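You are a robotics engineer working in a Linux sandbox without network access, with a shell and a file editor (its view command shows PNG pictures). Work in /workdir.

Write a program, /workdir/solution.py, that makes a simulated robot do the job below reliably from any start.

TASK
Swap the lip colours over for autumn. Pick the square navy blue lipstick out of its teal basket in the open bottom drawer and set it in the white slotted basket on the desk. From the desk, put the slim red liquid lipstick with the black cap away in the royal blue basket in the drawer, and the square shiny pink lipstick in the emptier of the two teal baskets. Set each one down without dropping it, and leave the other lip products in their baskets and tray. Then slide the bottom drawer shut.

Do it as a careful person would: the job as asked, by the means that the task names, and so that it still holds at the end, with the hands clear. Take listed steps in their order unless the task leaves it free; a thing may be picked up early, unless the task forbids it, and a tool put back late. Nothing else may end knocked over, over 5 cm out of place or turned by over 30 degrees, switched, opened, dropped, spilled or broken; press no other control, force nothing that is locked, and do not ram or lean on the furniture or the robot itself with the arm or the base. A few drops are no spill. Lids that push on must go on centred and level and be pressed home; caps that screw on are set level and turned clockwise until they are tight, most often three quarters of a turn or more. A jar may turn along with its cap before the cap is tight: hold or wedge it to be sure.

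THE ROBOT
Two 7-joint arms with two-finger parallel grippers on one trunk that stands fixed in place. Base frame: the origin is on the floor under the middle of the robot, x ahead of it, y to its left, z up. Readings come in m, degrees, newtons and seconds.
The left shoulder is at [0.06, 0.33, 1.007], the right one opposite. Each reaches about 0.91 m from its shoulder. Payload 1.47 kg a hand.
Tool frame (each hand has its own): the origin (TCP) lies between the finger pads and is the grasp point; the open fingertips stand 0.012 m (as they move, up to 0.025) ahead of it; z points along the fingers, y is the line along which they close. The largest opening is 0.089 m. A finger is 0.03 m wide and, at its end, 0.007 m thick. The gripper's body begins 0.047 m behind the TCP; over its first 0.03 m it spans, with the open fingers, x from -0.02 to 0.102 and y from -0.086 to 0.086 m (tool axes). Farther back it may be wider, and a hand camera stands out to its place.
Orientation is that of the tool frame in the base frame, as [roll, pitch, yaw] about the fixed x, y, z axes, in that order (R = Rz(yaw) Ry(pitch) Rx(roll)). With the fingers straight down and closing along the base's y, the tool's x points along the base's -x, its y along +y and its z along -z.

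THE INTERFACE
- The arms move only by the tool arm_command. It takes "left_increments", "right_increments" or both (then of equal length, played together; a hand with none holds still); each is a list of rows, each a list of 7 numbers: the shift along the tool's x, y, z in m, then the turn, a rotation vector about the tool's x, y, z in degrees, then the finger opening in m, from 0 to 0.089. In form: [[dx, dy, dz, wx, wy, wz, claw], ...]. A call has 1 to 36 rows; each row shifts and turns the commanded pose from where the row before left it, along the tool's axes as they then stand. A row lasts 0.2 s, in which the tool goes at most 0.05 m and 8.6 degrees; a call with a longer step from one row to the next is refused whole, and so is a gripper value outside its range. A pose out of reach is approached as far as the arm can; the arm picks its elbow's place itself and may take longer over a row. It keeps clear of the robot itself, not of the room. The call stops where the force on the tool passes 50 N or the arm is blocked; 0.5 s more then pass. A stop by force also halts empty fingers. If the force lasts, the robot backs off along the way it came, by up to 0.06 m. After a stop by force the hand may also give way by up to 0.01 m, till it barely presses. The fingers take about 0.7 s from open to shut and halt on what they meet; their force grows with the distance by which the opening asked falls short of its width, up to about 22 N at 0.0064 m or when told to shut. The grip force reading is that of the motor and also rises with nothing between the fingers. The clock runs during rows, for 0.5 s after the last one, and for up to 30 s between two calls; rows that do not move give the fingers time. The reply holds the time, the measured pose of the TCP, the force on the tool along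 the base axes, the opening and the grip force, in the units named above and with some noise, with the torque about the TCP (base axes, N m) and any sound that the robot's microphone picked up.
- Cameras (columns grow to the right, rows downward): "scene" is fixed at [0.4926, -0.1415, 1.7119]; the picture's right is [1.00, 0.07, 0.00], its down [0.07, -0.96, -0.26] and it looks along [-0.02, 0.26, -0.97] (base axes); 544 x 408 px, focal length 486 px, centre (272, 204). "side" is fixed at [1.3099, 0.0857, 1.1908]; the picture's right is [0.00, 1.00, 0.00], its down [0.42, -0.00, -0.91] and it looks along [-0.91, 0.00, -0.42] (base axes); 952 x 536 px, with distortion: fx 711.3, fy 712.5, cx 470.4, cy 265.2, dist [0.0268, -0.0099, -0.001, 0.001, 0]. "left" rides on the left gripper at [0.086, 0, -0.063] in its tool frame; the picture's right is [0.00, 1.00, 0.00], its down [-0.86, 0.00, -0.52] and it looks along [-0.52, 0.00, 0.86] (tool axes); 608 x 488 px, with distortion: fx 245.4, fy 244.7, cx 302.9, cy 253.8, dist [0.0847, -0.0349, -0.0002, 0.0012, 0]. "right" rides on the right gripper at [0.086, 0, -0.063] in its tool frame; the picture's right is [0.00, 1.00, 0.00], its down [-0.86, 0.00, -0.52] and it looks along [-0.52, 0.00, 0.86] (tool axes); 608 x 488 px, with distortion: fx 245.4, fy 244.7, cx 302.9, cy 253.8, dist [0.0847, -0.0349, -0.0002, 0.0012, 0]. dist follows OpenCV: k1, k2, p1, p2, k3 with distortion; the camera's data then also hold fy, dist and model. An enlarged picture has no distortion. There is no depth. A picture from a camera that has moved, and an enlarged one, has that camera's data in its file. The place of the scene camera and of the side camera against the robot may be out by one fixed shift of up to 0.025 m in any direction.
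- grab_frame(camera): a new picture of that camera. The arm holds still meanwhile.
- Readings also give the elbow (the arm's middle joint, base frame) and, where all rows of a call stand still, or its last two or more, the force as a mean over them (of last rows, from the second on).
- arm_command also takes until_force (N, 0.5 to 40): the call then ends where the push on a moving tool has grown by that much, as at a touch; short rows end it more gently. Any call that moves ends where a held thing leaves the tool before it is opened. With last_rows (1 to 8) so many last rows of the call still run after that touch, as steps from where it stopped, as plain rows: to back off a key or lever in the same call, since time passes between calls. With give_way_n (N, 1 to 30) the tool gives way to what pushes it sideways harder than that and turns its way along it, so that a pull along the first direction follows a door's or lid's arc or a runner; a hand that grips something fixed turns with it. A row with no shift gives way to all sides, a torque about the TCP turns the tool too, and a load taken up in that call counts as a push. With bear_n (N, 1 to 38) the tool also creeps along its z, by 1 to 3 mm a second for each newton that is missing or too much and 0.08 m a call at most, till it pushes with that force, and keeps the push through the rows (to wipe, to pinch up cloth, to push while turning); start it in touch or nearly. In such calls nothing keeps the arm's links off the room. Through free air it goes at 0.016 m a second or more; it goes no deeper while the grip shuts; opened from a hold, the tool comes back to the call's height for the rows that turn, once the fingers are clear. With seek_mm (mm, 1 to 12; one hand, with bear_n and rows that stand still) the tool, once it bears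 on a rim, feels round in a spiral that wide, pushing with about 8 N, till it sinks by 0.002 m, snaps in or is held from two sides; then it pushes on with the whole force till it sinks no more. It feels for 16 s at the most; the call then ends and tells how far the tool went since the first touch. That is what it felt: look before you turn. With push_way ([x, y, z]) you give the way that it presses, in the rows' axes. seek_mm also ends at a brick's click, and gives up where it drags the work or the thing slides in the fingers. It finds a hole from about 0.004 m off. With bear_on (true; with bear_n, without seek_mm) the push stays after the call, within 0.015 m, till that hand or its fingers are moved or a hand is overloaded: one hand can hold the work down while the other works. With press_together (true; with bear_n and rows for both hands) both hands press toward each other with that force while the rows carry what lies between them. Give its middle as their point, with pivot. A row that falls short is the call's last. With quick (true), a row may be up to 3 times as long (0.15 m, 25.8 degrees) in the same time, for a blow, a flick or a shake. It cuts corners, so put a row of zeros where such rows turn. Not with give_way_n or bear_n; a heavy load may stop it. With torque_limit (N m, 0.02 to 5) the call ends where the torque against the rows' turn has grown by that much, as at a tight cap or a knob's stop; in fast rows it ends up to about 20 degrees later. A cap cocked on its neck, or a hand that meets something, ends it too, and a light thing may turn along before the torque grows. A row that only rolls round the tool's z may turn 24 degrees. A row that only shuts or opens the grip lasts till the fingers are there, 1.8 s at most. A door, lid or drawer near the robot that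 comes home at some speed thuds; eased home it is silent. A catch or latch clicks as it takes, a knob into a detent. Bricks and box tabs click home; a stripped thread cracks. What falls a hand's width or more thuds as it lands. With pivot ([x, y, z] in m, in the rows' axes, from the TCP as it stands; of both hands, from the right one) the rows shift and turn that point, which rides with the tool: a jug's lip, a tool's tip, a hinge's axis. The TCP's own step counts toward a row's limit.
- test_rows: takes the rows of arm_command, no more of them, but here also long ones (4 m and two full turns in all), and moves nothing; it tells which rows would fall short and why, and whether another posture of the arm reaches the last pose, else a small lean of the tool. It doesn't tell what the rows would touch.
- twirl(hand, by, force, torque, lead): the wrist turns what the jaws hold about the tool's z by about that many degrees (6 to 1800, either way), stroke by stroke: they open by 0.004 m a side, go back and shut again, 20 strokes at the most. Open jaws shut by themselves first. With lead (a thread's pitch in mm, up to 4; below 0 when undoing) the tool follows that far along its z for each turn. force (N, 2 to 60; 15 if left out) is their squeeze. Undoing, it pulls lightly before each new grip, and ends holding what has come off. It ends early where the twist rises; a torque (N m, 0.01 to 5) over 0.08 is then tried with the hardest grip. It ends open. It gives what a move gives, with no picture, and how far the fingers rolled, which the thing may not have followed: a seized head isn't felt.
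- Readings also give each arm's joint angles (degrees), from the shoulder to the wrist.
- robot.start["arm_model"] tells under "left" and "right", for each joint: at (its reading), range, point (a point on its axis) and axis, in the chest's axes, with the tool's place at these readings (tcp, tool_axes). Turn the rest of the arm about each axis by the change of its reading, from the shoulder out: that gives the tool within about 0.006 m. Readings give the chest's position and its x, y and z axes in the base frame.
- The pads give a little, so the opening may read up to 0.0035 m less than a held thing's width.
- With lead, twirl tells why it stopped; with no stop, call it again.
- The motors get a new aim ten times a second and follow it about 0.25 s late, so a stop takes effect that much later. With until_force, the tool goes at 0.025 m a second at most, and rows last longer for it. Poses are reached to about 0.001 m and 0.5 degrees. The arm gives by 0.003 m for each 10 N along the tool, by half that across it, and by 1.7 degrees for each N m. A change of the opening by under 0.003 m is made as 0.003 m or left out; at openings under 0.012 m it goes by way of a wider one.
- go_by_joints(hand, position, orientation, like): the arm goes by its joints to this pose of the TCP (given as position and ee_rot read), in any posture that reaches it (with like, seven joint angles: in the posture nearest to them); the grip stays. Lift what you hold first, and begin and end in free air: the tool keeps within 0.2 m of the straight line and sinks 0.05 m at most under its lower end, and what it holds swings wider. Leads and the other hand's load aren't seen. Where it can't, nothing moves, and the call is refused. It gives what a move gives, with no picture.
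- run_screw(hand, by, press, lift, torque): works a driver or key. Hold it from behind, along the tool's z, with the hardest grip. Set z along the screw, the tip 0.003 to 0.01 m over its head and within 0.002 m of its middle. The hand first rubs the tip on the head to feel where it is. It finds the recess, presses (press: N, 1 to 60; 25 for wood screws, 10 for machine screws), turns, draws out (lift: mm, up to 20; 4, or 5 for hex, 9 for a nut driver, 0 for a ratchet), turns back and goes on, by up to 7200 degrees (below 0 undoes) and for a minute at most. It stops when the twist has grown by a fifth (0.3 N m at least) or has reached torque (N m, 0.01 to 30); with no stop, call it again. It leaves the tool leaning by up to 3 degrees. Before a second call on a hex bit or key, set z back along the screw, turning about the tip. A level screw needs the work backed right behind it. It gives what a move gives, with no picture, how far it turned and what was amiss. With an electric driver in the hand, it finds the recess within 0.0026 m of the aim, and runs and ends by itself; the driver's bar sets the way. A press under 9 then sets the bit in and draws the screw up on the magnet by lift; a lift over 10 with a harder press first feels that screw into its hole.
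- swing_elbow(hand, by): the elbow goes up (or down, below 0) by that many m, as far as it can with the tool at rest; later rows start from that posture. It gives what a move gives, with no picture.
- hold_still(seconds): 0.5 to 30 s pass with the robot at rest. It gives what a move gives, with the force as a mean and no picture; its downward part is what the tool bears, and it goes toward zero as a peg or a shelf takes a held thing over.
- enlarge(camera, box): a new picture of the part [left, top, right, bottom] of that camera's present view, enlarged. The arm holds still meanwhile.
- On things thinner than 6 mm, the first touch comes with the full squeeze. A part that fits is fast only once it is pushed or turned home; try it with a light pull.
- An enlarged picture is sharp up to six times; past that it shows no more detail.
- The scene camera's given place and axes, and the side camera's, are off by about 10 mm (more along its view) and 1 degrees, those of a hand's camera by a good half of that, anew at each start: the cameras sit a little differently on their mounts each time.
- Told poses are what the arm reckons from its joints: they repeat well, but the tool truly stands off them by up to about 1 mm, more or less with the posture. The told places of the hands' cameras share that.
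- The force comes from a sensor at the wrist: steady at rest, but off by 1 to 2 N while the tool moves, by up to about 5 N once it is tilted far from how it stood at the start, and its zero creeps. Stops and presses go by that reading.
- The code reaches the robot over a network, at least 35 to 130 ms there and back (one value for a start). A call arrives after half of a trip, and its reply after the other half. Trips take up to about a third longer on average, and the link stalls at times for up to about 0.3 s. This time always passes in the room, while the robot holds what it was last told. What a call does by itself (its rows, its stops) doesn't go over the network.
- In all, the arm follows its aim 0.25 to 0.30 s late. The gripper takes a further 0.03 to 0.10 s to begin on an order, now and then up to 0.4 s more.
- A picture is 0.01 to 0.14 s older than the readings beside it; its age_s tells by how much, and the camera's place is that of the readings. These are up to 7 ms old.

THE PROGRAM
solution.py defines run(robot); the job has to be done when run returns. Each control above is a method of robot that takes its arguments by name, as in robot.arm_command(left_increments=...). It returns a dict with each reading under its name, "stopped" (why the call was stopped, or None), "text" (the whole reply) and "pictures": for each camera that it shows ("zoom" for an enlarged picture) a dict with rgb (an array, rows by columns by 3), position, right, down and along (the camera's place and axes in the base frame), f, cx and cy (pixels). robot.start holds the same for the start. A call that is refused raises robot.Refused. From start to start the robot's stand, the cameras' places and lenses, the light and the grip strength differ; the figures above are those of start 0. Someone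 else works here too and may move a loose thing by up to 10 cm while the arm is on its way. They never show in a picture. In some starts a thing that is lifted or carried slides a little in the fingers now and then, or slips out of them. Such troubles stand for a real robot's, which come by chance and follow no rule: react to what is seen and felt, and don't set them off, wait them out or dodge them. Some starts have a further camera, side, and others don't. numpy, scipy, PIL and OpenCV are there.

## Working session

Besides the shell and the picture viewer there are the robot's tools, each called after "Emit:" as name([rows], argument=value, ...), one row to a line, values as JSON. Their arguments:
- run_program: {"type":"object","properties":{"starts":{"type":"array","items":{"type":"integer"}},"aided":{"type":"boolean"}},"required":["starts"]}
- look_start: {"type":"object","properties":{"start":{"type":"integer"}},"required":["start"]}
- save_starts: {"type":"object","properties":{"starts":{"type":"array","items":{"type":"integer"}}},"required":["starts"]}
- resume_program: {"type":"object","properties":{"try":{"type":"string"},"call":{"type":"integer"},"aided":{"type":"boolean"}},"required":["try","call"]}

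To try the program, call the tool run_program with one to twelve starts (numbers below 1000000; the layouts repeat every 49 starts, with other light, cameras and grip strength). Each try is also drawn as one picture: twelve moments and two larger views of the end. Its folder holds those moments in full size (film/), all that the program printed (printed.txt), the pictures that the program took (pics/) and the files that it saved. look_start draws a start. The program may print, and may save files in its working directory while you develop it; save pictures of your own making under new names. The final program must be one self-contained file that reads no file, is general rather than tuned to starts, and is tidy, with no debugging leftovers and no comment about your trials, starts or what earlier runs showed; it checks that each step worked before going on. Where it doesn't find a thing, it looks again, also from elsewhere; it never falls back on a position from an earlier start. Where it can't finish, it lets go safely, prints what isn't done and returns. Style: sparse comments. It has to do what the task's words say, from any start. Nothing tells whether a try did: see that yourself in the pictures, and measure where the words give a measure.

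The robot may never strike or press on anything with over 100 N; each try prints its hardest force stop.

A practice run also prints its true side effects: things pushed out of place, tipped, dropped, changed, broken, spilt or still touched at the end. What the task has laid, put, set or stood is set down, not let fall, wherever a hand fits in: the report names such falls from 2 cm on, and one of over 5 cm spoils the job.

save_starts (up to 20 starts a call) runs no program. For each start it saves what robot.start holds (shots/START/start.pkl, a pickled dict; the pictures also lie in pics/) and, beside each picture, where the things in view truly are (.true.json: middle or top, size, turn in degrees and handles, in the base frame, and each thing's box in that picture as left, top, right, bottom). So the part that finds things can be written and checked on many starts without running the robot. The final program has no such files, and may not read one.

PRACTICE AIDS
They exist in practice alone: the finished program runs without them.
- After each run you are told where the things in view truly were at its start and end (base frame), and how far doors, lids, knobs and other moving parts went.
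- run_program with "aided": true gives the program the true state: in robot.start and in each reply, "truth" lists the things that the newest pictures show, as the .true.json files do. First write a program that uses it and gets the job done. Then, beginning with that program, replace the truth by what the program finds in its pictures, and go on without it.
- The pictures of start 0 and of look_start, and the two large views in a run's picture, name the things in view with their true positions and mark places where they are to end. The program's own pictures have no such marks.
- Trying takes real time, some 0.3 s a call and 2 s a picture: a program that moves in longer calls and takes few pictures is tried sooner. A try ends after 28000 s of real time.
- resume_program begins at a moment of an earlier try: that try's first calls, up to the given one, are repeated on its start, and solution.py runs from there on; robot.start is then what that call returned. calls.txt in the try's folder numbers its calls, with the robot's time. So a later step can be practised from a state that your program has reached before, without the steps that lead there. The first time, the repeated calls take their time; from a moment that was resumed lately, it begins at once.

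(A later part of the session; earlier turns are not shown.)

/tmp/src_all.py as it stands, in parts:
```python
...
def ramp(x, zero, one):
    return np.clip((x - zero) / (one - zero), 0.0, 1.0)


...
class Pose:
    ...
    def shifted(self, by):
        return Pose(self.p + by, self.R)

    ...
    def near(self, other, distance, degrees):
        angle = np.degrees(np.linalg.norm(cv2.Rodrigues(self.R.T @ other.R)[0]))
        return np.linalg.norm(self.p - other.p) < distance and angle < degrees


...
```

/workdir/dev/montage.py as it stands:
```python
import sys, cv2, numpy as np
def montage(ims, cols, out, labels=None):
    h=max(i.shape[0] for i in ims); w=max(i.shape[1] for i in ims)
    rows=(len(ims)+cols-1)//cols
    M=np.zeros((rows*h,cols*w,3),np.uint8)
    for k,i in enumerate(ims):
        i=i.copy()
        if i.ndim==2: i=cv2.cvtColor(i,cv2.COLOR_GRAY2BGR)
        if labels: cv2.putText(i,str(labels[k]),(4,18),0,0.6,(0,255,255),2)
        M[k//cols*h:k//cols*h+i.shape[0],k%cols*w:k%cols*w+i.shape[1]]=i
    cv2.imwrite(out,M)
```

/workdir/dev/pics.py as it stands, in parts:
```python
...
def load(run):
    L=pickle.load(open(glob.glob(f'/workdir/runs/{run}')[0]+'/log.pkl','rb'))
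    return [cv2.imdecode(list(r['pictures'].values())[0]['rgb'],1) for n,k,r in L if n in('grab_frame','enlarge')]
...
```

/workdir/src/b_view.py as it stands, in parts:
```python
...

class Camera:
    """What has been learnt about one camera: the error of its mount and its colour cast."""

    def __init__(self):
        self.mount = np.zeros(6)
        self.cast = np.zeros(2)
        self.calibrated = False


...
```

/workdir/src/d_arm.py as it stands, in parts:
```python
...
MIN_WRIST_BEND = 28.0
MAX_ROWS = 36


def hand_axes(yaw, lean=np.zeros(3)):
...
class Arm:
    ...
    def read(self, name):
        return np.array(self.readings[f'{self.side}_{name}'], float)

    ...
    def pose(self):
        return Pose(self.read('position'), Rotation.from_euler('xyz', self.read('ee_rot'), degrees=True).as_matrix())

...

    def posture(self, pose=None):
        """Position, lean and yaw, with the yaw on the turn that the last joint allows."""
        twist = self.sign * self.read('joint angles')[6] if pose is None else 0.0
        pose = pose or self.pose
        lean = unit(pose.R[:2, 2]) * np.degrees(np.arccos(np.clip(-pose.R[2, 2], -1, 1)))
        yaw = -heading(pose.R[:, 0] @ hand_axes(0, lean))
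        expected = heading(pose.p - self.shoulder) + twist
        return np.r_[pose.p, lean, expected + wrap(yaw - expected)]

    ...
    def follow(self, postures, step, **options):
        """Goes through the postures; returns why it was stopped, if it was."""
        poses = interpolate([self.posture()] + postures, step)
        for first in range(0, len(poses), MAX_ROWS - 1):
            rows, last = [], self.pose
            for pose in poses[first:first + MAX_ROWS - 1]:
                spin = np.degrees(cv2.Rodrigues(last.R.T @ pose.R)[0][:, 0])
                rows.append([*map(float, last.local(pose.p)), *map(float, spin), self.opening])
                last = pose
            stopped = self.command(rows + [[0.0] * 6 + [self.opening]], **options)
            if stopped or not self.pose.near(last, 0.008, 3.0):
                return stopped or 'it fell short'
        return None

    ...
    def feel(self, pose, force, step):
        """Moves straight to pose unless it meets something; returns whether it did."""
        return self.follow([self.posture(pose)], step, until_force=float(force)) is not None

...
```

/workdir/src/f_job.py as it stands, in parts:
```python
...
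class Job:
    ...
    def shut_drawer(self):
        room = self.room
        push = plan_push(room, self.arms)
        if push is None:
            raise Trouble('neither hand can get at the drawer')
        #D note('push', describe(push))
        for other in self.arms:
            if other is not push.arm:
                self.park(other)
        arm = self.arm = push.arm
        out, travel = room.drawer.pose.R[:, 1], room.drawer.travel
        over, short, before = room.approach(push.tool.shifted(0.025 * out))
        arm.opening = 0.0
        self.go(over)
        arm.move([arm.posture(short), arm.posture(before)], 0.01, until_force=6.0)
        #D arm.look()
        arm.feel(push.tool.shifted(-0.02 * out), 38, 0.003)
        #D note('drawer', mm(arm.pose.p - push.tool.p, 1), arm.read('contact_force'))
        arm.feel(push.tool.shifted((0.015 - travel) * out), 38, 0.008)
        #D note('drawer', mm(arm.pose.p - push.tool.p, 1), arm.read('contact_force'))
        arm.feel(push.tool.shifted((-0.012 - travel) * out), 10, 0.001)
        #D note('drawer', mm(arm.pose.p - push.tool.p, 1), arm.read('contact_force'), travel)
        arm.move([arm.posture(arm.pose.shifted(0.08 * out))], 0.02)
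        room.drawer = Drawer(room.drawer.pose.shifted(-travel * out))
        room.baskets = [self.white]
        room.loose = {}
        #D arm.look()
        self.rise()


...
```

```bash
cd /workdir && cat src/c_item.py dev/devtail.py dev/build.py dev/common.py dev/pics.py; ls runs dev
```

```text
# ---------------------------------------------------------------- lipsticks

@dataclass(eq=False)
class Lipstick:
    name: str
    length: float
    width: float
    parts: tuple  # colour, from, to (along its length), width, the ends that do not show the colour
    holds: tuple  # where along its length it may be gripped when it lies, best first
    mirror: bool = False
    pose: Pose = None  # z points up; x runs along it when it lies
    upright: bool = False
    quality: float = 0.0

    @property
    def half(self):
        w, length = self.width / 2, self.length / 2
        return np.array([w, w, length] if self.upright else [length, w, w])

    @property
    def bottom(self):
        return self.pose.world(CORNERS * self.half)[:, 2].min()

    def surface(self):
        return self.pose.world(lattice(*[span(-h, h, 0.008) for h in self.half]))

    def lowered(self, level):
        return replace(self, pose=self.pose.shifted(UP * (level - self.bottom)))

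    def covers(self, points):
        return box_distance(self.pose.local(points), 0, self.half + [0, 0, 0.01]) < 0.008

    def patches(self, eye, top_only=False):
        """For each part: its colour, its corners and those of a blank end turned to the eye."""
        for colour, low, high, width, blank in self.parts:
            box = CORNERS * [(high - low) / 2, width / 2, width / 2] + [(high + low) / 2, 0, 0]
            facing = int(self.pose.local(eye)[0] > high) - int(self.pose.local(eye)[0] < low)
            end = box[CORNERS[:, 0] == facing] if facing in blank else None
            box = box[:, ::-1] if self.upright else box
            yield colour, box[box[:, 2] > 0] if top_only else box, end


NAVY = Lipstick('navy lipstick', 0.066, 0.02, (('navy', -0.033, 0.033, 0.02, ()),), (0, 0.01, -0.01))
PINK = Lipstick('pink lipstick', 0.065, 0.02, (('pink', -0.0325, 0.0325, 0.02, ()),), (0, 0.01, -0.01), mirror=True)
RED = Lipstick('red liquid lipstick', 0.1155, 0.015,
               (('red', -0.0145, 0.0525, 0.012, (-1, 1)), ('black', -0.0578, -0.0145, 0.015, (1,))), (0.004, 0.013, 0.022))


def depth_inside(pixels, corners):
    """How far pixels lie inside the convex hull of the projected corners."""
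    hull = cv2.convexHull(corners.astype(np.float32))[:, 0].astype(float)
    inward = unit(np.roll(hull, -1, axis=0) - hull)[:, ::-1] * [-1, 1]
    return (pixels @ inward.T - (hull * inward).sum(1)).min(1)


class Patch:
    """The pixels round one coloured part of a lipstick in one view."""

    def __init__(self, view, pose, colour, corners, end, margin=0.014):
        self.view, self.corners, self.end = view, corners, end
        self.scale = view.focal[0] / np.linalg.norm(pose.world(corners.mean(0)) - view.pose.p)
        outline, stride = view.project(pose.world(corners)), max(1, int(self.scale * 0.0011))
        low = np.maximum(outline.min(0) - margin * self.scale, 0).astype(int)
        high = np.minimum(outline.max(0) + margin * self.scale, view.rgb.shape[1::-1]).astype(int)
        pixels = lattice(np.arange(low[0], high[0], stride), np.arange(low[1], high[1], stride), [0])[:, :2]
        depth = depth_inside(pixels, outline)
        near = (depth > -margin * self.scale) & (view.open_view[pixels[:, 1], pixels[:, 0]] > 0)
        self.pixels, self.values = pixels[near], view.colour(colour)[pixels[near, 1], pixels[near, 0]]
        self.area = cv2.contourArea(cv2.convexHull(outline.astype(np.float32))) / stride ** 2
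        self.visible = (depth[near] > 0).sum() > max(0.3 * self.area, 12)

    def cover(self, pose):
        """How far each pixel lies inside the outline, and how much of it should show the colour."""
        depth = depth_inside(self.pixels, self.view.project(pose.world(self.corners)))
        shown = ramp(depth, -1, 1)
        if self.end is not None:
            shown = shown - ramp(depth_inside(self.pixels, self.view.project(pose.world(self.end))), -1, 1)
        return depth / self.scale, shown

    def score(self, pose):
        return self.cover(pose)[1] @ (2 * self.values - 1) / self.area

    def quality(self, pose):
        depth, shown = self.cover(pose)
        inside, around = shown > 0.5, (depth < -0.002) & (depth > -0.008)
        return self.values[inside].mean() - self.values[around].mean() if inside.any() and around.any() else 0.0


class Silhouette:
    """Scores poses of a lipstick, near its present one, by the colours that it would cover."""

    def __init__(self, item, views, top_only=False):
        patches = [Patch(view, item.pose, *part) for view in views for part in item.patches(view.pose.p, top_only)]
        self.patches = [patch for patch in patches if patch.visible]

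    def score(self, pose):
        return sum(patch.score(pose) for patch in self.patches) / max(len(self.patches), 1)

    def quality(self, pose):
        """1 when the outline is full of its colour and its surroundings have none of it."""
        return float(sum(patch.quality(pose) for patch in self.patches)) / max(len(self.patches), 1)

    def fit(self, place, steps, stiffness=0.0):
        """The best of the poses place(values), searched from zero with the given first steps."""
        def cost(u):
            return stiffness * u @ u - self.score(place(u * steps))

        simplex = np.vstack([np.zeros(len(steps)), np.eye(len(steps))])
        best = minimize(cost, simplex[0], method='Nelder-Mead',
                        options=dict(initial_simplex=simplex, xatol=0.02, fatol=5e-4, maxfev=70 * len(steps)))
        return place(best.x * steps)


def refine(item, views, top_only=False, loose=False):
    """Fits a lipstick's place and heading; when loose, also its height and slope."""
    steps = np.array([0.004, 0.004, 12.0 if item.upright else 6.0] + [0.005, 6.0] * loose)
    for _ in range(2):
        def place(values, start=item.pose):
            dx, dy, spin, rise, slope = np.r_[values, 0, 0][:5]
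            return Pose(start.p + [dx, dy, rise], turn('z', spin) @ start.R @ turn('y', slope))

        silhouette = Silhouette(item, views, top_only)
        item = replace(item, pose=silhouette.fit(place, steps))
    return replace(item, quality=Silhouette(item, views, top_only).quality(item.pose))


def lipstick_guesses(item, view, levels):
    """Rough poses from each patch of the lipstick's main colour, resting on each level."""
    colour, low, high = item.parts[0][:3]
    mask = cv2.morphologyEx((view.colour(colour) > 0.5).astype(np.uint8), cv2.MORPH_CLOSE, np.ones((5, 5)))
    count, labels, stats, _ = cv2.connectedComponentsWithStats(mask)
    for label in sorted(range(1, count), key=lambda k: -stats[k, cv2.CC_STAT_AREA])[:8]:
        if stats[label, cv2.CC_STAT_AREA] < 30:
            break
        pixels = np.argwhere(labels == label)[:, ::-1]
        pixels = pixels[::max(1, len(pixels) // 300)]
        for level in levels:
            points = view.on_level(pixels, level + item.width / 2)
            middle = points.mean(0)
            along = heading(np.linalg.eigh(np.cov(points[:, :2].T))[1][:, 1])
            for angle in (along, along + 180) if len(item.parts) > 1 else (along,):
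                frame = turn('z', angle)
                yield replace(item, upright=False, pose=Pose(middle - frame[:, 0] * (low + high) / 2, frame))
            if len(item.parts) == 1:
                for height, angle in itertools.product((0.5, 1.0), (0, 30, 60)):
                    middle = view.on_level(pixels, level + height * item.length).mean(0)
                    middle[2] = level + item.length / 2
                    yield replace(item, upright=True, pose=Pose(middle, turn('z', angle)))




# ================= dev logging
import pickle, traceback, time
_LOG = []
_STATE = dict(D=np.zeros(3), n=0, pics=0, clock=0, file=None, truth={})

def note(*a):
    if _STATE['file'] is None:
        _STATE['file'] = open('notes.txt', 'w')
    print(f"[{_STATE['n']} p{_STATE['pics']} t{_STATE['clock']:.0f}]", *a, file=_STATE['file'], flush=True)

def mm(p, digits=0):
    v = (np.asarray(p) * 1000).round(digits)
    return '(' + ' '.join(f'{x:g}' for x in v) + ')'

def show(i):
    return f"{'U' if i.upright else 'L'}{mm(i.pose.p, 1)} h{heading(i.pose.R[:, 0]):.0f} q{i.quality:.2f}"

def describe(c):
    q = c.arm.posture(c.tool)
    return (f"{c.arm.side} cost {c.cost:.1f} p {mm(q[:3])} lean {q[3:5].round()} yaw {q[5]:.0f} ext {c.arm.extent(c.tool):.3f} open {c.opening:.3f}"
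            + (f" hold {mm(c.held.pose.p)}" if c.held else ''))

class _Spy:
    def __init__(self, robot):
        self._r, self.Refused, self.start = robot, robot.Refused, robot.start
        _LOG.append(('start', {}, self._strip(robot.start, True)))
        self._truth(robot.start)

    def _strip(self, r, start=False):
        r = dict(r)
        r['pictures'] = {c: dict(p, rgb=cv2.imencode('.png', np.asarray(p['rgb']))[1]) for c, p in (r.get('pictures') or {}).items()}
        return r

    def _truth(self, r):
        tr = r.get('truth')
        for t in (tr['things'] if isinstance(tr, dict) else tr or []):
            if 'centre' in t and not t['name'].endswith(' cap') and any(k in t['name'] for k in ('navy', 'red liq', 'pink-c', 'basket', 'lip drawer')):
                v = np.r_[t['centre'], t.get('yaw', 0) / 2000, t.get('tilt', 0) / 2000, t.get('now', 0)]
                old = _STATE['truth'].get(t['name'])
                if old is None or np.abs(v - old).max() > 0.0025:
                    _STATE['truth'][t['name']] = v
                    note('   TRUE', t['name'], mm(t['centre']), t.get('yaw'), t.get('tilt'), t.get('now', ''))

    def __getattr__(self, name):
        def call(**kw):
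            r = getattr(self._r, name)(**kw)
            _STATE['n'] += 1
            _STATE['pics'] += name in ('grab_frame', 'enlarge')
            _STATE['clock'] = r.get('clock', _STATE['clock'])
            _LOG.append((name, kw, self._strip(r)))
            if r.get('stopped'):
                note('   stopped:', str(r['stopped'])[:150].replace('the force on the tool changed by as much as was asked; the commanded pose now lies on the row','FELT').split("'s line")[0])
            for k in r:
                if 'sound' in k or 'hear' in k:
                    note('   ', k, r[k])
            self._truth(r)
            return r
        return call

_run = run

def run(robot):
    t = time.process_time()
    try:
        _run(_Spy(robot))
    except Exception:
        note(traceback.format_exc())
        print('CRASH')
    note('end; cpu', round(time.process_time() - t))
    pickle.dump(_LOG, open('log.pkl', 'wb'))
import sys,glob,re
src=''.join(open(p).read() for p in sorted(glob.glob('/workdir/src/*.py')))
if 'final' in sys.argv:
    src=''.join(l for l in src.splitlines(True) if not l.lstrip().startswith('#D '))
else:
    src=re.sub(r'(?m)^(\s*)#D ',r'\1',src)+open('/workdir/dev/devtail.py').read()
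compile(src,'solution.py','exec')
open('/workdir/solution.py','w').write(src)
print(len(src.splitlines()),'lines')
import sys,time,pickle,glob,json,os
PARTS=sorted(glob.glob('/workdir/src/*.py'))
src=''.join(open(p).read() for p in PARTS)
open('/tmp/src_all.py','w').write(src)
exec(compile(src,'/tmp/src_all.py','exec'))
np.set_printoptions(precision=1,suppress=True,linewidth=190)
def euler(a): return Rotation.from_euler('xyz',a,degrees=True).as_matrix()
def mk(e,h,cam):
    l=e['last']; return View(e['pic'],cam,Pose(np.array(l[h+'_position']),euler(l[h+'_ee_rot'])),l[h+'_finger_gap'])
def load_log(run):
    L=pickle.load(open(glob.glob(f'/workdir/runs/{run}')[0]+'/log.pkl','rb'))
    for n,k,r in L:
        if n!='state':
            r['pictures']={c:dict(p,rgb=cv2.imdecode(p['rgb'],1)) for c,p in r['pictures'].items()}
    return L
def log_views(run,cams=None):
    """all hand views of a run, cameras calibrated afresh on the first four of each hand"""
    L=load_log(run); rd={}; cams={'left':Camera(),'right':Camera()}; V=[]
    for n,k,r in L:
        if n=='grab_frame' and k['camera'] in cams:
            a=Arm(None,k['camera'],rd); v=View(r['pictures'][a.side],cams[a.side],a.pose,a.gap); v.side=a.side; V.append(v)
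        elif n!='state': rd.update(r)
    t,b=rough_baskets([View(p,Camera()) for p in L[0][2]['pictures'].values()])
    room=None
    for h,cam in cams.items():
        A=[v for v in V if v.side==h]
        if len(A)<4 or A[0].gap<0.08: continue
        W=A[:4]; c=t.copy(); c[2]=rim_height(W,c)
        B=basket_guesses(W,'teal',c,0.27,2)+basket_guesses(W,'blue',c,0.27,1)
        B.sort(key=lambda b:(b.kind!='teal',b.pose.p[0]))
        fit_rims(W,B,cam,True,(16,10,5,3,2.5)); desk=B[0].floor-0.01
        dr=find_drawer(W,B,desk); dr.travel=measure_travel(W,dr,desk)
        for v in A: v.set_mount(cam.mount)
        cam.cast=colour_cast(W,dr)
        cam.room=Room(desk,dr,B); room=room or cam.room
    D=np.array(min([(0.6,-0.083),(0.55,-0.183),(0.7,-0.183),(0.6,-0.183),(0.55,-0.233)],key=lambda d:np.hypot(*(room.drawer.pose.p[:2]-[0,.195]-d))))
    return V,room,np.r_[D,0]

def crop(v,item,colours,size=150,scale=2,extra=()):
    c=v.project(item.pose.p).round().astype(int); x0=int(np.clip(c[0]-size//2,0,608-size)); y0=int(np.clip(c[1]-size//2,0,488-size))
    im=v.rgb[y0:y0+size,x0:x0+size,::-1].astype(np.uint8)
    lk=np.zeros((size,size,3),np.uint8)
    for k,n in enumerate(colours): lk[...,2-k]=255*v.colour(n)[y0:y0+size,x0:x0+size]
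    out=[cv2.resize(i,None,fx=scale,fy=scale,interpolation=cv2.INTER_NEAREST) for i in(im,lk)]
    for it,col in ((item,(255,255,255)),)+tuple((e,(0,255,255)) for e in extra):
        for _,cs,_ in it.patches(v.pose.p):
            h=cv2.convexHull(((v.project(it.pose.world(cs))-[x0,y0]+.5)*scale).round().astype(np.int32)); cv2.polylines(out[1],[h],True,col,1)
    return np.vstack(out)
def truths(D):
    return (replace(NAVY,pose=Pose(D+[-0.096,0.069,0.74],turn('z',73))),replace(RED,pose=Pose(D+[-0.09,0.3253,0.7275],turn('z',90))),replace(PINK,pose=Pose(D+[-0.02,0.343,0.7525],turn('z',0)),upright=True))
from montage import montage

_cache={}
def cached_views(run):
    f=f'/tmp/views_{run}.pkl'
    V,room,D=log_views(run)
    return V,room,D
import pickle,cv2,sys,numpy as np,glob
from montage import montage
def load(run):
    L=pickle.load(open(glob.glob(f'/workdir/runs/{run}')[0]+'/log.pkl','rb'))
    return [cv2.imdecode(list(r['pictures'].values())[0]['rgb'],1) for n,k,r in L if n in('grab_frame','enlarge')]
if __name__=='__main__':
    P=load(sys.argv[1]); idx=[int(a) for a in sys.argv[2:]]
    montage([P[k-1][20:420,60:548,::-1].copy() for k in idx],4 if len(idx)>6 else 3,'m1.png',idx)
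dev:
build.py
cal.py
cal2.py
col.py
common.py
data.py
devtail.py
lib0.py
m0.png
m1.png
montage.py
mounts.pkl
pics.py
t1.py
t2.py
t3.py
t4.py
t5.py
t6.py
t7.py
t8.py
t9.py
v1.py
wire.py
wire2.py

runs:
004_start0
005_start0
005_start1
005_start11
005_start2
005_start3
005_start7
006_start0
007_start1
007_start11
007_start2
007_start3
008_start2
008_start3
008_start4
008_start5
008_start6
008_start7
```

```bash
cd /workdir && cut -c1-230 runs/008_start5/notes.txt; ls runs/008_start5
```

```text
[0 p0 t0]    TRUE navy-cased mocha lipstick (459 -98 740) 163.0 90 
[0 p0 t0]    TRUE red liquid lipstick (460 156 728) 180.0 90 
[0 p0 t0]    TRUE pink-cased rose lipstick (530 160 735) 180.0 0 
[0 p0 t0]    TRUE lip drawer (550 -183 747) None None 0.32
[0 p0 t0]    TRUE blue basket (493 -247 756) 179.0 0 
[2 p0 t6]    TRUE nudes basket (482 -82 756) -179.0 0 
[9 p4 t13] calibrated left desk 0.7203 drawer (550 14 792) -0.0 travel 0.319 ['(483 -82 784)', '(613 -85 784)', '(494 -245 784)'] cast [ 0.02 -0.01]
[10 p4 t17]    TRUE white basket (670 200 748) -90.0 0 
[13 p6 t21] white [('(670 201 776)', np.float64(1.0))]
[13 p6 t21] recognise navy lipstick 113 ['L(455.2 -114.4 740.3) h72 q0.71', 'L(455.2 -114.4 740.3) h72 q0.71', 'L(455.2 -114.4 740.3) h72 q0.71', 'L(455 -115.2 758.3) h73 q0.64']
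[13 p6 t21] recognise red liquid lipstick 8 ['L(459.8 142.5 727.8) h90 q0.70', 'L(459.8 142.5 727.8) h90 q0.70', 'L(459.6 181 727.8) h-89 q0.35', 'L(459.6 180.9 727.8) h-89 q0.35']
[13 p6 t21] recognise pink lipstick 42 ['U(530.1 160.6 752.8) h-2 q0.65', 'U(530.2 160.6 752.8) h-2 q0.65', 'U(530.1 160.6 752.8) h88 q0.65', 'U(530.1 160.6 752.8) h-2 q0.65']
[13 p6 t21] grip left cost 11.2 p (465 -103 763) lean [-16.  -5.] yaw -106 ext 0.551 open 0.030 hold (10 0 25)
[15 p7 t31] confirm L(455.2 -114.4 740.3) h72 q0.71 -> L(454.8 -111.8 740.3) h75 q0.73
[18 p8 t39]    stopped: stopped in row 17 (left hand): FELT
[18 p8 t39] touched (0.1 -1 2) [-0.3 -0.2  1.5]
[19 p8 t40] at grip (-0.8 -1.1 0.9) [ 0.4 -0.1  0.4]
[20 p8 t42]    TRUE nudes basket (479 -82 756) 179.0 0 
[20 p8 t42] gripped 0.0205 28.1 [ 1.5 -0.4  2.9]
[21 p8 t44]    TRUE navy-cased mocha lipstick (465 -96 838) 164.0 90 
[22 p9 t44] set down left cost 0.8 p (656 201 754) lean [10.  0.] yaw 0 ext 0.493 open 0.030 hold (11 0 24)
[23 p9 t50]    TRUE navy-cased mocha lipstick (652 200 839) -90.0 90 
[24 p10 t50] basket white 0.94 (0.1 0.1 0)
[25 p10 t54]    TRUE navy-cased mocha lipstick (653 200 752) -90.0 90 
[27 p11 t58]    stopped: stopped in row 17 (left hand): FELT
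[27 p11 t58]    TRUE navy-cased mocha lipstick (656 200 732) -90.0 90 
[27 p11 t58] touched (0.1 0.2 1.1) [0.4 0.1 0. ]
[31 p12 t64] confirm L(670.7 200.6 731.3) h-180 q0.71 -> L(670.9 200.3 731.3) h-180 q0.75
[31 p12 t64] grip left cost 5.2 p (460 172 749) lean [  0. -20.] yaw 90 ext 0.332 open 0.039 hold (-21 0 30)
[33 p13 t74] confirm L(459.8 142.5 727.8) h90 q0.70 -> L(459.8 140.2 727.8) h90 q0.86
[36 p14 t82]    stopped: stopped in row 16 (left hand): FELT
[36 p14 t82] touched (-0.5 -0.2 1.4) [0.2 0.2 0.8]
[37 p14 t84] at grip (-1.2 -0.4 0.3) [0.6 0.  0.6]
[38 p14 t85]    TRUE red liquid lipstick (459 156 728) -180.0 90 
[38 p14 t85] gripped 0.0152 28.5 [0.5 0.1 0.5]
[39 p14 t88]    TRUE red liquid lipstick (460 163 839) -180.0 90 
[40 p15 t88] set down left cost 1.4 p (491 -217 777) lean [ -3. -20.] yaw 81 ext 0.567 open 0.025 hold (-19 0 30)
[41 p15 t93]    TRUE red liquid lipstick (488 -223 838) 171.0 90 
[42 p16 t93] basket blue 0.91 (-0.3 -0.1 0)
[43 p16 t97]    TRUE red liquid lipstick (490 -222 775) 171.0 90 
[45 p17 t101]    stopped: stopped in row 18 (left hand): FELT
[45 p17 t101]    TRUE red liquid lipstick (490 -231 754) 172.0 90 
[45 p17 t101] touched (-0.8 1.5 2.4) [ 0.5 -0.1  0.8]
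[49 p18 t106] confirm L(487.9 -246 753.9) h82 q0.70 -> L(485.3 -260.7 737.9) h81 q0.81
[49 p18 t106] grip left cost 0.2 p (530 161 765) lean [0. 0.] yaw -92 ext 0.424 open 0.044 hold (0 0 12)
[51 p19 t114] confirm U(530.1 160.6 752.8) h88 q0.65 -> U(530.3 160 752.8) h91 q0.67
[54 p20 t122] at grip (-0.2 0.3 -0.3) [0.2 0.1 0.1]
[55 p20 t124]    TRUE pink-cased rose lipstick (530 160 735) -180.0 0 
[55 p20 t124] gripped 0.0201 27.9 [0.  0.  0.1]
[56 p20 t126]    TRUE pink-cased rose lipstick (530 160 830) -180.0 0 
[57 p21 t126] set down left cost 0.2 p (475 -82 776) lean [0. 0.] yaw -89 ext 0.509 open 0.030 hold (0 0 13)
[58 p21 t130]    TRUE pink-cased rose lipstick (474 -83 831) -179.0 0 
[59 p22 t130] basket teal 0.91 (-2.6 0.6 0)
[60 p22 t134]    TRUE pink-cased rose lipstick (475 -82 764) -179.0 0 
[62 p23 t138]    stopped: stopped in row 16 (left hand): FELT
[62 p23 t138]    TRUE pink-cased rose lipstick (475 -82 744) -179.0 0 
[62 p23 t138] touched (0.2 -1 0.1) [0.  0.1 0.7]
[66 p24 t143] confirm U(474.9 -81.4 762.8) h91 q0.65 -> U(478.6 -70.1 762.8) h51 q0.36
[70 p26 t149] recognise pink lipstick 188 ['U(548.9 -208.1 762.8) h31 q0.43', 'U(528.4 -196.8 780.8) h37 q0.38', 'U(476.5 -297 780.8) h12 q0.49', 'U(548.7 -196.4 762.8) h62 q0.27']
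[70 p26 t149] trouble there is no room to grip the pink lipstick
[74 p28 t159] recognise pink lipstick 156 ['U(555.1 -146.6 780.8) h-8 q0.48', 'U(555.1 -146.6 780.8) h82 q0.48', 'U(555.1 -146.6 780.8) h-8 q0.48', 'U(478 -79.9 762.8) h6 q0.41']
[74 p28 t159] trouble there is no room to grip the pink lipstick
[78 p30 t169] recognise pink lipstick 195 ['L(809.1 300.1 730.3) h175 q0.36', 'L(390.2 -223 730.3) h88 q0.38', 'U(437 -231.2 780.8) h19 q0.17', 'U(543.7 -212.2 780.8) h40 q0.26']
[82 p32 t178] recognise pink lipstick 191 ['U(476 -81.1 762.8) h3 q0.78', 'U(476 -81.1 762.8) h3 q0.77', 'U(476 -81.1 762.8) h93 q0.77', 'U(476 -81.1 762.8) h93 q0.77']
[82 p32 t178] push right cost 4.3 p (447 31 773) lean [ 12. -35.] yaw 90 ext 0.535 open 0.000
[87 p33 t197]    TRUE red liquid lipstick (489 -240 754) 172.0 90 
[87 p33 t197]    TRUE pink-cased rose lipstick (475 -91 745) -179.0 0 
[87 p33 t197]    TRUE lip drawer (550 -193 747) None None 0.3102
[87 p33 t197]    TRUE nudes basket (479 -92 756) 179.0 0 
[87 p33 t197] drawer (0.1 -14.9 0.4) [ 1.1  6.4 -1.1]
[88 p33 t209]    TRUE red liquid lipstick (489 -513 754) 172.0 90 
[88 p33 t209]    TRUE pink-cased rose lipstick (475 -364 745) -179.0 0 
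[88 p33 t209]    TRUE lip drawer (550 -466 747) None None 0.0372
[88 p33 t209]    TRUE nudes basket (479 -365 756) 179.0 0 
[89 p33 t211]    TRUE red liquid lipstick (489 -530 754) 172.0 90 
[89 p33 t211]    TRUE pink-cased rose lipstick (475 -381 745) -179.0 0 
[89 p33 t211]    TRUE lip drawer (550 -482 747) None None 0.0205
[89 p33 t211]    TRUE nudes basket (479 -382 756) 179.0 0 
[89 p33 t211] drawer (-0.6 -304.4 1.7) [-1.1  5.8  1.2]
[90 p33 t217]     heard thud
[90 p33 t217]    TRUE red liquid lipstick (489 -551 754) 172.0 90 
[90 p33 t217]    TRUE pink-cased rose lipstick (475 -402 745) -179.0 0 
[90 p33 t217]    TRUE lip drawer (550 -503 747) None None -0.0
[90 p33 t217]    TRUE nudes basket (479 -402 756) 179.0 0 
[90 p33 t217] drawer (-0.8 -325.1 1) [-2.3 14.5  1.9] 0.3190000000000001
[92 p33 t223] end; cpu 26
calls.txt
film
film.png
log.pkl
notes.txt
pics
printed.txt
solution.py
```

```bash
cd /workdir/dev && python pics.py 008_start5 7 8 9 22 23 24 25 26 31 32 33 12
```

```text
(no output)
```

View /workdir/dev/m1.png

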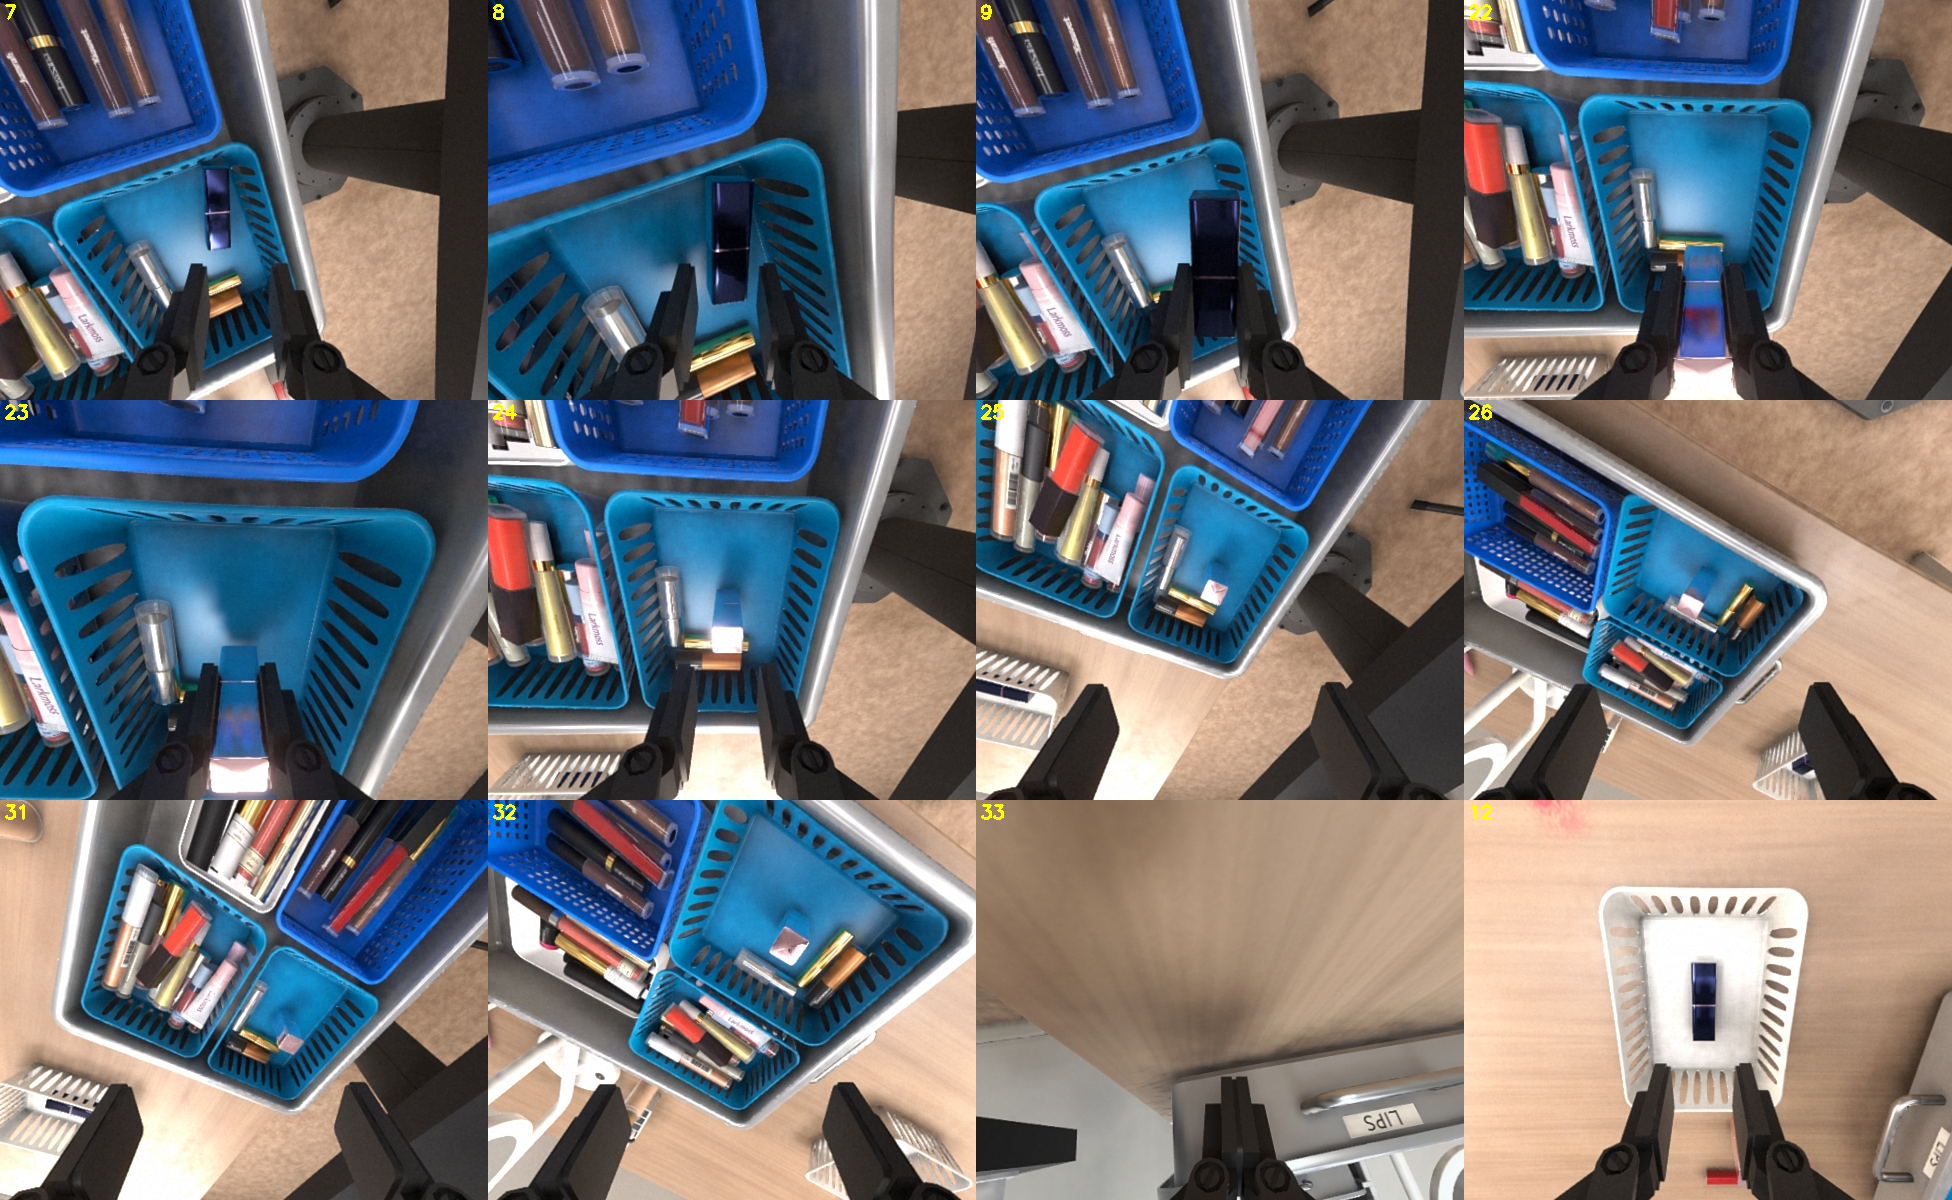

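```bash
cd /workdir/dev && cat > t10.py <<'E'
import pickle,glob,re,collections
C=collections.Counter(); ex={}
for f in sorted(glob.glob('/workdir/runs/*/log.pkl')):
    for n,k,r in pickle.load(open(f,'rb')):
        if n!='arm_command': continue
        t=r.get('text','')
        for line in t.split('\n'):
            key=re.sub(r'-?[\d.]+','#',line)[:260]
            if re.match(r'(left|right)_|clock|chest|truth',key): continue
            C[key]+=1; ex[key]=(f,r.get('stopped') is not None)
for k,v in C.most_common(30): print(v,k,ex[k][0][14:26],ex[k][1])
E
python t10.py; grep -h -E "drawer \(|thud|push " ../runs/008*/notes.txt | grep -v TRUE | cut -c1-140
```

```text
[9 p4 t13] calibrated left desk 0.7194 drawer (705 14 791) 0.1 travel 0.319 ['(633 -81 783)', '(764 -85 783)', '(644 -245 783)'] cast [-0.  
[40 p16 t86] calibrated right desk 0.7204 drawer (702 11 792) 0.0 travel 0.318 ['(763 -87 784)', '(632 -84 784)', '(644 -247 784)'] cast [ 0
[76 p28 t167] push right cost 11.0 p (604 32 773) lean [ 24. -35.] yaw 90 ext 0.598 open 0.000
[81 p29 t186] drawer (-0.7 -14.7 0.5) [ 1.1  5.7 -1.7]
[83 p29 t200] drawer (0.3 -304.4 0) [-0.4  5.3 -1.3]
[84 p29 t206]     heard thud
[84 p29 t206] drawer (0.9 -326.3 -0.2) [-0.7  9.6 -1.2] 0.3190000000000001
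[9 p4 t14] calibrated left desk 0.7199 drawer (600 14 791) 0.1 travel 0.319 ['(533 -82 783)', '(663 -85 783)', '(545 -245 783)'] cast [ 0.03
[70 p26 t156] push right cost 4.3 p (496 31 772) lean [ 12. -35.] yaw 90 ext 0.563 open 0.000
[75 p27 t176] drawer (-0.3 -16.6 0.7) [0.7 3.7 0. ]
[77 p27 t189] drawer (-0.1 -304.1 0.4) [-2.6  4.   0.7]
[78 p27 t195]     heard thud
[78 p27 t195] drawer (1.6 -325.6 0.3) [-4.9 10.4  1.7] 0.3190000000000001
[9 p4 t13] calibrated left desk 0.7207 drawer (604 113 792) 0.2 travel 0.319 ['(532 17 784)', '(663 14 784)', '(544 -146 784)'] cast [0.02 0
[66 p24 t140] push left cost 9.3 p (493 128 775) lean [-12. -50.] yaw 0 ext 0.408 open 0.000
[70 p25 t152] drawer (0.2 -16.3 -0.6) [-1.9  4.3  0.4]
[72 p25 t165] drawer (1.3 -304 -0.9) [-2.5  4.1 -2. ]
[73 p25 t171]     heard thud
[73 p25 t171] drawer (2.1 -326.3 0.4) [-5.1 11.9 -1.6] 0.3190000000000001
[9 p4 t13] calibrated left desk 0.7203 drawer (550 14 792) -0.0 travel 0.319 ['(483 -82 784)', '(613 -85 784)', '(494 -245 784)'] cast [ 0.0
[82 p32 t178] push right cost 4.3 p (447 31 773) lean [ 12. -35.] yaw 90 ext 0.535 open 0.000
[87 p33 t197] drawer (0.1 -14.9 0.4) [ 1.1  6.4 -1.1]
[89 p33 t211] drawer (-0.6 -304.4 1.7) [-1.1  5.8  1.2]
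[90 p33 t217]     heard thud
[90 p33 t217] drawer (-0.8 -325.1 1) [-2.3 14.5  1.9] 0.3190000000000001
[9 p4 t13] calibrated left desk 0.7203 drawer (703 13 792) 0.3 travel 0.311 ['(632 -82 784)', '(762 -86 784)', '(644 -245 784)'] cast [-0.02
[71 p26 t159] push left cost 3.8 p (606 31 771) lean [ 12. -42.] yaw 90 ext 0.453 open 0.000
[75 p27 t172] drawer (0.2 -16.7 0.1) [-1.3  4.6  1.3]
[76 p27 t184] drawer (0.7 -296.8 -0.3) [ 1.4  4.9 -1.1]
[77 p27 t190] drawer (0.8 -322.7 -0.4) [-0.8  4.4 -1.2] 0.3110000000000001
[9 p4 t13] calibrated left desk 0.72 drawer (604 13 792) -0.1 travel 0.3185 ['(662 -87 784)', '(531 -82 784)', '(543 -246 784)'] cast [-0.02
[74 p28 t155] push right cost 4.3 p (500 30 772) lean [ 12. -35.] yaw 90 ext 0.564 open 0.000
[79 p29 t173] drawer (-0.2 -15.8 0.1) [ 0.1  2.5 -0.2]
[81 p29 t186] drawer (0.1 -303.7 0.9) [-1.2  2.2  2.5]
[82 p29 t192] drawer (-0.6 -324.5 0.8) [-2.2  9.7  2.1] 0.3185000000000001Traceback (most recent call last):
  File "/workdir/dev/t10.py", line 4, in <module>
    for n,k,r in pickle.load(open(f,'rb')):
        ^^^^^
ValueError: too many values to unpack (expected 3)
```

```bash
cd /workdir/dev && sed -i "s#runs/\*/log#runs/00[5-9]*/log#" t10.py && python t10.py; cat ../runs/008_start5/calls.txt | tail -8 | cut -c1-200
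```

```text
85 193.2 s arm_command
86 193.3 s grab_frame
87 197.4 s arm_command
88 209.1 s arm_command
89 210.6 s arm_command
90 216.8 s arm_command
91 218.7 s arm_command
92 223.1 s arm_commandTraceback (most recent call last):
  File "/workdir/dev/t10.py", line 4, in <module>
    for n,k,r in pickle.load(open(f,'rb')):
        ^^^^^
ValueError: not enough values to unpack (expected 3, got 1)
```

```bash
cd /workdir/dev && sed -i "s#runs/00\[5-9\]\*/log#runs/00[7-9]*/log#" t10.py && python t10.py; python - <<'E'
import pickle
L=pickle.load(open('/workdir/runs/008_start5/log.pkl','rb'))
for i in (18,90):
    print(L[i][2]['text'][:1200]); print('STOPPED',L[i][2]['stopped']); print([k for k in L[i][2]])
E
```

```text
357 left joints allow a turn about the tool's z of: [#, #] 008_start7/l False
107 right joints allow a turn about the tool's z of: [#, #] 008_start7/l False
33 stopped in row # (left hand): the force on the tool changed by as much as was asked; the commanded pose now lies on the row's line, as far along as the tool got 008_start7/l True
7 stopped in row # (right hand): the force on the tool changed by as much as was asked; the commanded pose now lies on the row's line, as far along as the tool got 008_start2/l True
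5 heard: thud 008_start5/l False
clock: 39.2
left_position: [0.4643, -0.1003, 0.7606]
left_ee_rot: [165.9, -9.5, -103.2]
left_contact_force: [-0.3, -0.2, 1.5]
left_wrist_torque: [0.01, 0.0, -0.01]
left_finger_gap: 0.0295
left_grasp_force: 0.0
left_joint angles: [52.9, 45.2, -14.6, 87.0, 29.3, 60.7, -79.8]
left_elbow: [0.217, 0.144, 1.178]
right_position: [0.2793, -0.4102, 1.1071]
right_ee_rot: [179.9, -0.2, 90.1]
right_contact_force: [0.1, -0.1, 0.2]
right_wrist_torque: [0.01, 0.01, 0.0]
right_finger_gap: 0.0887
right_grasp_force: 0.0
right_joint angles: [39.0, -59.4, -28.1, 129.5, -24.6, 105.0, -73.1]
right_elbow: [-0.102, -0.4929, 1.1959]
left joints allow a turn about the tool's z of: [140.0, -270.0]
chest position: [-0.0002, -0.0, 1.007]
chest axes: [[1.0, 0.0, 0.0001], [0.0, 1.0, 0.0], [-0.0001, 0.0, 1.0]]
stopped in row 17 (left hand): the force on the tool changed by as much as was asked; the commanded pose now lies on the row's line, as far along as the tool got
STOPPED stopped in row 17 (left hand): the force on the tool changed by as much as was asked; the commanded pose now lies on the row's line, as far along as the tool got
['stopped', 'text', 'clock', 'left_position', 'left_ee_rot', 'left_contact_force', 'left_wrist_torque', 'left_finger_gap', 'left_grasp_force', 'left_joint angles', 'left_elbow', 'right_position', 'right_ee_rot', 'right_contact_force', 'right_wrist_torque', 'right_finger_gap', 'right_grasp_force', 'right_joint angles', 'right_elbow', "left joints allow a turn about the tool's z of", 'chest position', 'chest axes', 'stopped in row 17 (left hand)', 'truth', 'pictures']
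clock: 216.8
left_position: [0.2812, 0.4117, 1.1059]
left_ee_rot: [179.8, -0.2, -90.2]
left_contact_force: [0.0, -0.3, 0.2]
left_wrist_torque: [0.04, 0.02, 0.0]
left_finger_gap: 0.0887
left_grasp_force: 0.0
left_joint angles: [34.6, -56.9, -27.1, 129.7, -22.9, 103.2, -76.7]
left_elbow: [-0.1081, 0.475, 1.2063]
right_position: [0.4458, -0.2943, 0.7737]
right_ee_rot: [166.6, 34.4, 86.3]
right_contact_force: [-2.3, 14.5, 1.9]
right_wrist_torque: [0.21, -0.01, 0.04]
right_finger_gap: 0.0
right_grasp_force: 22.0
right_joint angles: [35.8, 12.2, -15.6, 143.1, -56.3, 41.4, -21.4]
right_elbow: [0.159, -0.2759, 1.2828]
right joints allow a turn about the tool's z of: [200.0, -150.0]
chest position: [-0.0002, 0.0003, 1.007]
chest axes: [[1.0, 0.0, 0.0001], [0.0, 1.0, -0.0003], [-0.0001, 0.0003, 1.0]]
heard: thud
STOPPED None
['stopped', 'text', 'clock', 'left_position', 'left_ee_rot', 'left_contact_force', 'left_wrist_torque', 'left_finger_gap', 'left_grasp_force', 'left_joint angles', 'left_elbow', 'right_position', 'right_ee_rot', 'right_contact_force', 'right_wrist_torque', 'right_finger_gap', 'right_grasp_force', 'right_joint angles', 'right_elbow', "right joints allow a turn about the tool's z of", 'chest position', 'chest axes', 'heard', 'truth', 'pictures']
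```

```bash
cd /workdir && python - <<'E'
import re
def sub(path, old, new):
    s=open(path).read(); assert s.count(old)==1,(path,old,s.count(old)); open(path,'w').write(s.replace(old,new))
sub('src/d_arm.py','''    def posture(self, pose=None):''','''    @property
    def load(self):
        return float(np.linalg.norm(self.read('contact_force')))

    def posture(self, pose=None):''')
sub('src/d_arm.py','''            rows, last = [], self.pose
''','''            rows, last, load = [], self.pose, self.load
''')
sub('src/d_arm.py','''self.pose.near(last, 0.008, 3.0):''','''self.pose.near(last, 0.007 + GIVE * max(load, self.load), 5.0):''')
sub('src/d_arm.py','''MAX_ROWS = 36
''','''MAX_ROWS = 36
GIVE = 0.0008  # of the arm and fingers under load, metres per newton
''')
sub('src/b_view.py','''}


class Camera''','''    'glint': lambda a, b, v: ramp(a, -0.35, -0.15) * ramp(a, 0.9, 0.6) * ramp(b, -0.25, -0.12) * ramp(v, 3.9, 4.2),
}


class Camera''')
sub('src/c_item.py','''            yield colour, box[box[:, 2] > 0] if top_only else box, end''','''            yield ('glint', box[box[:, 2] > 0], end) if top_only else (colour, box, end)''')
sub('src/f_job.py','''        arm.feel(push.tool.shifted((0.015 - travel) * out), 38, 0.008)''','''        arm.feel(push.tool.shifted((0.008 - travel) * out), 12, 0.008)''')
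sub('src/f_job.py','''        arm.feel(push.tool.shifted((-0.012 - travel) * out), 10, 0.001)''','''        arm.feel(push.tool.shifted((-0.04 - travel) * out), 6, 0.0005)''')
E
python dev/build.py
```

```text
1510 lines
```

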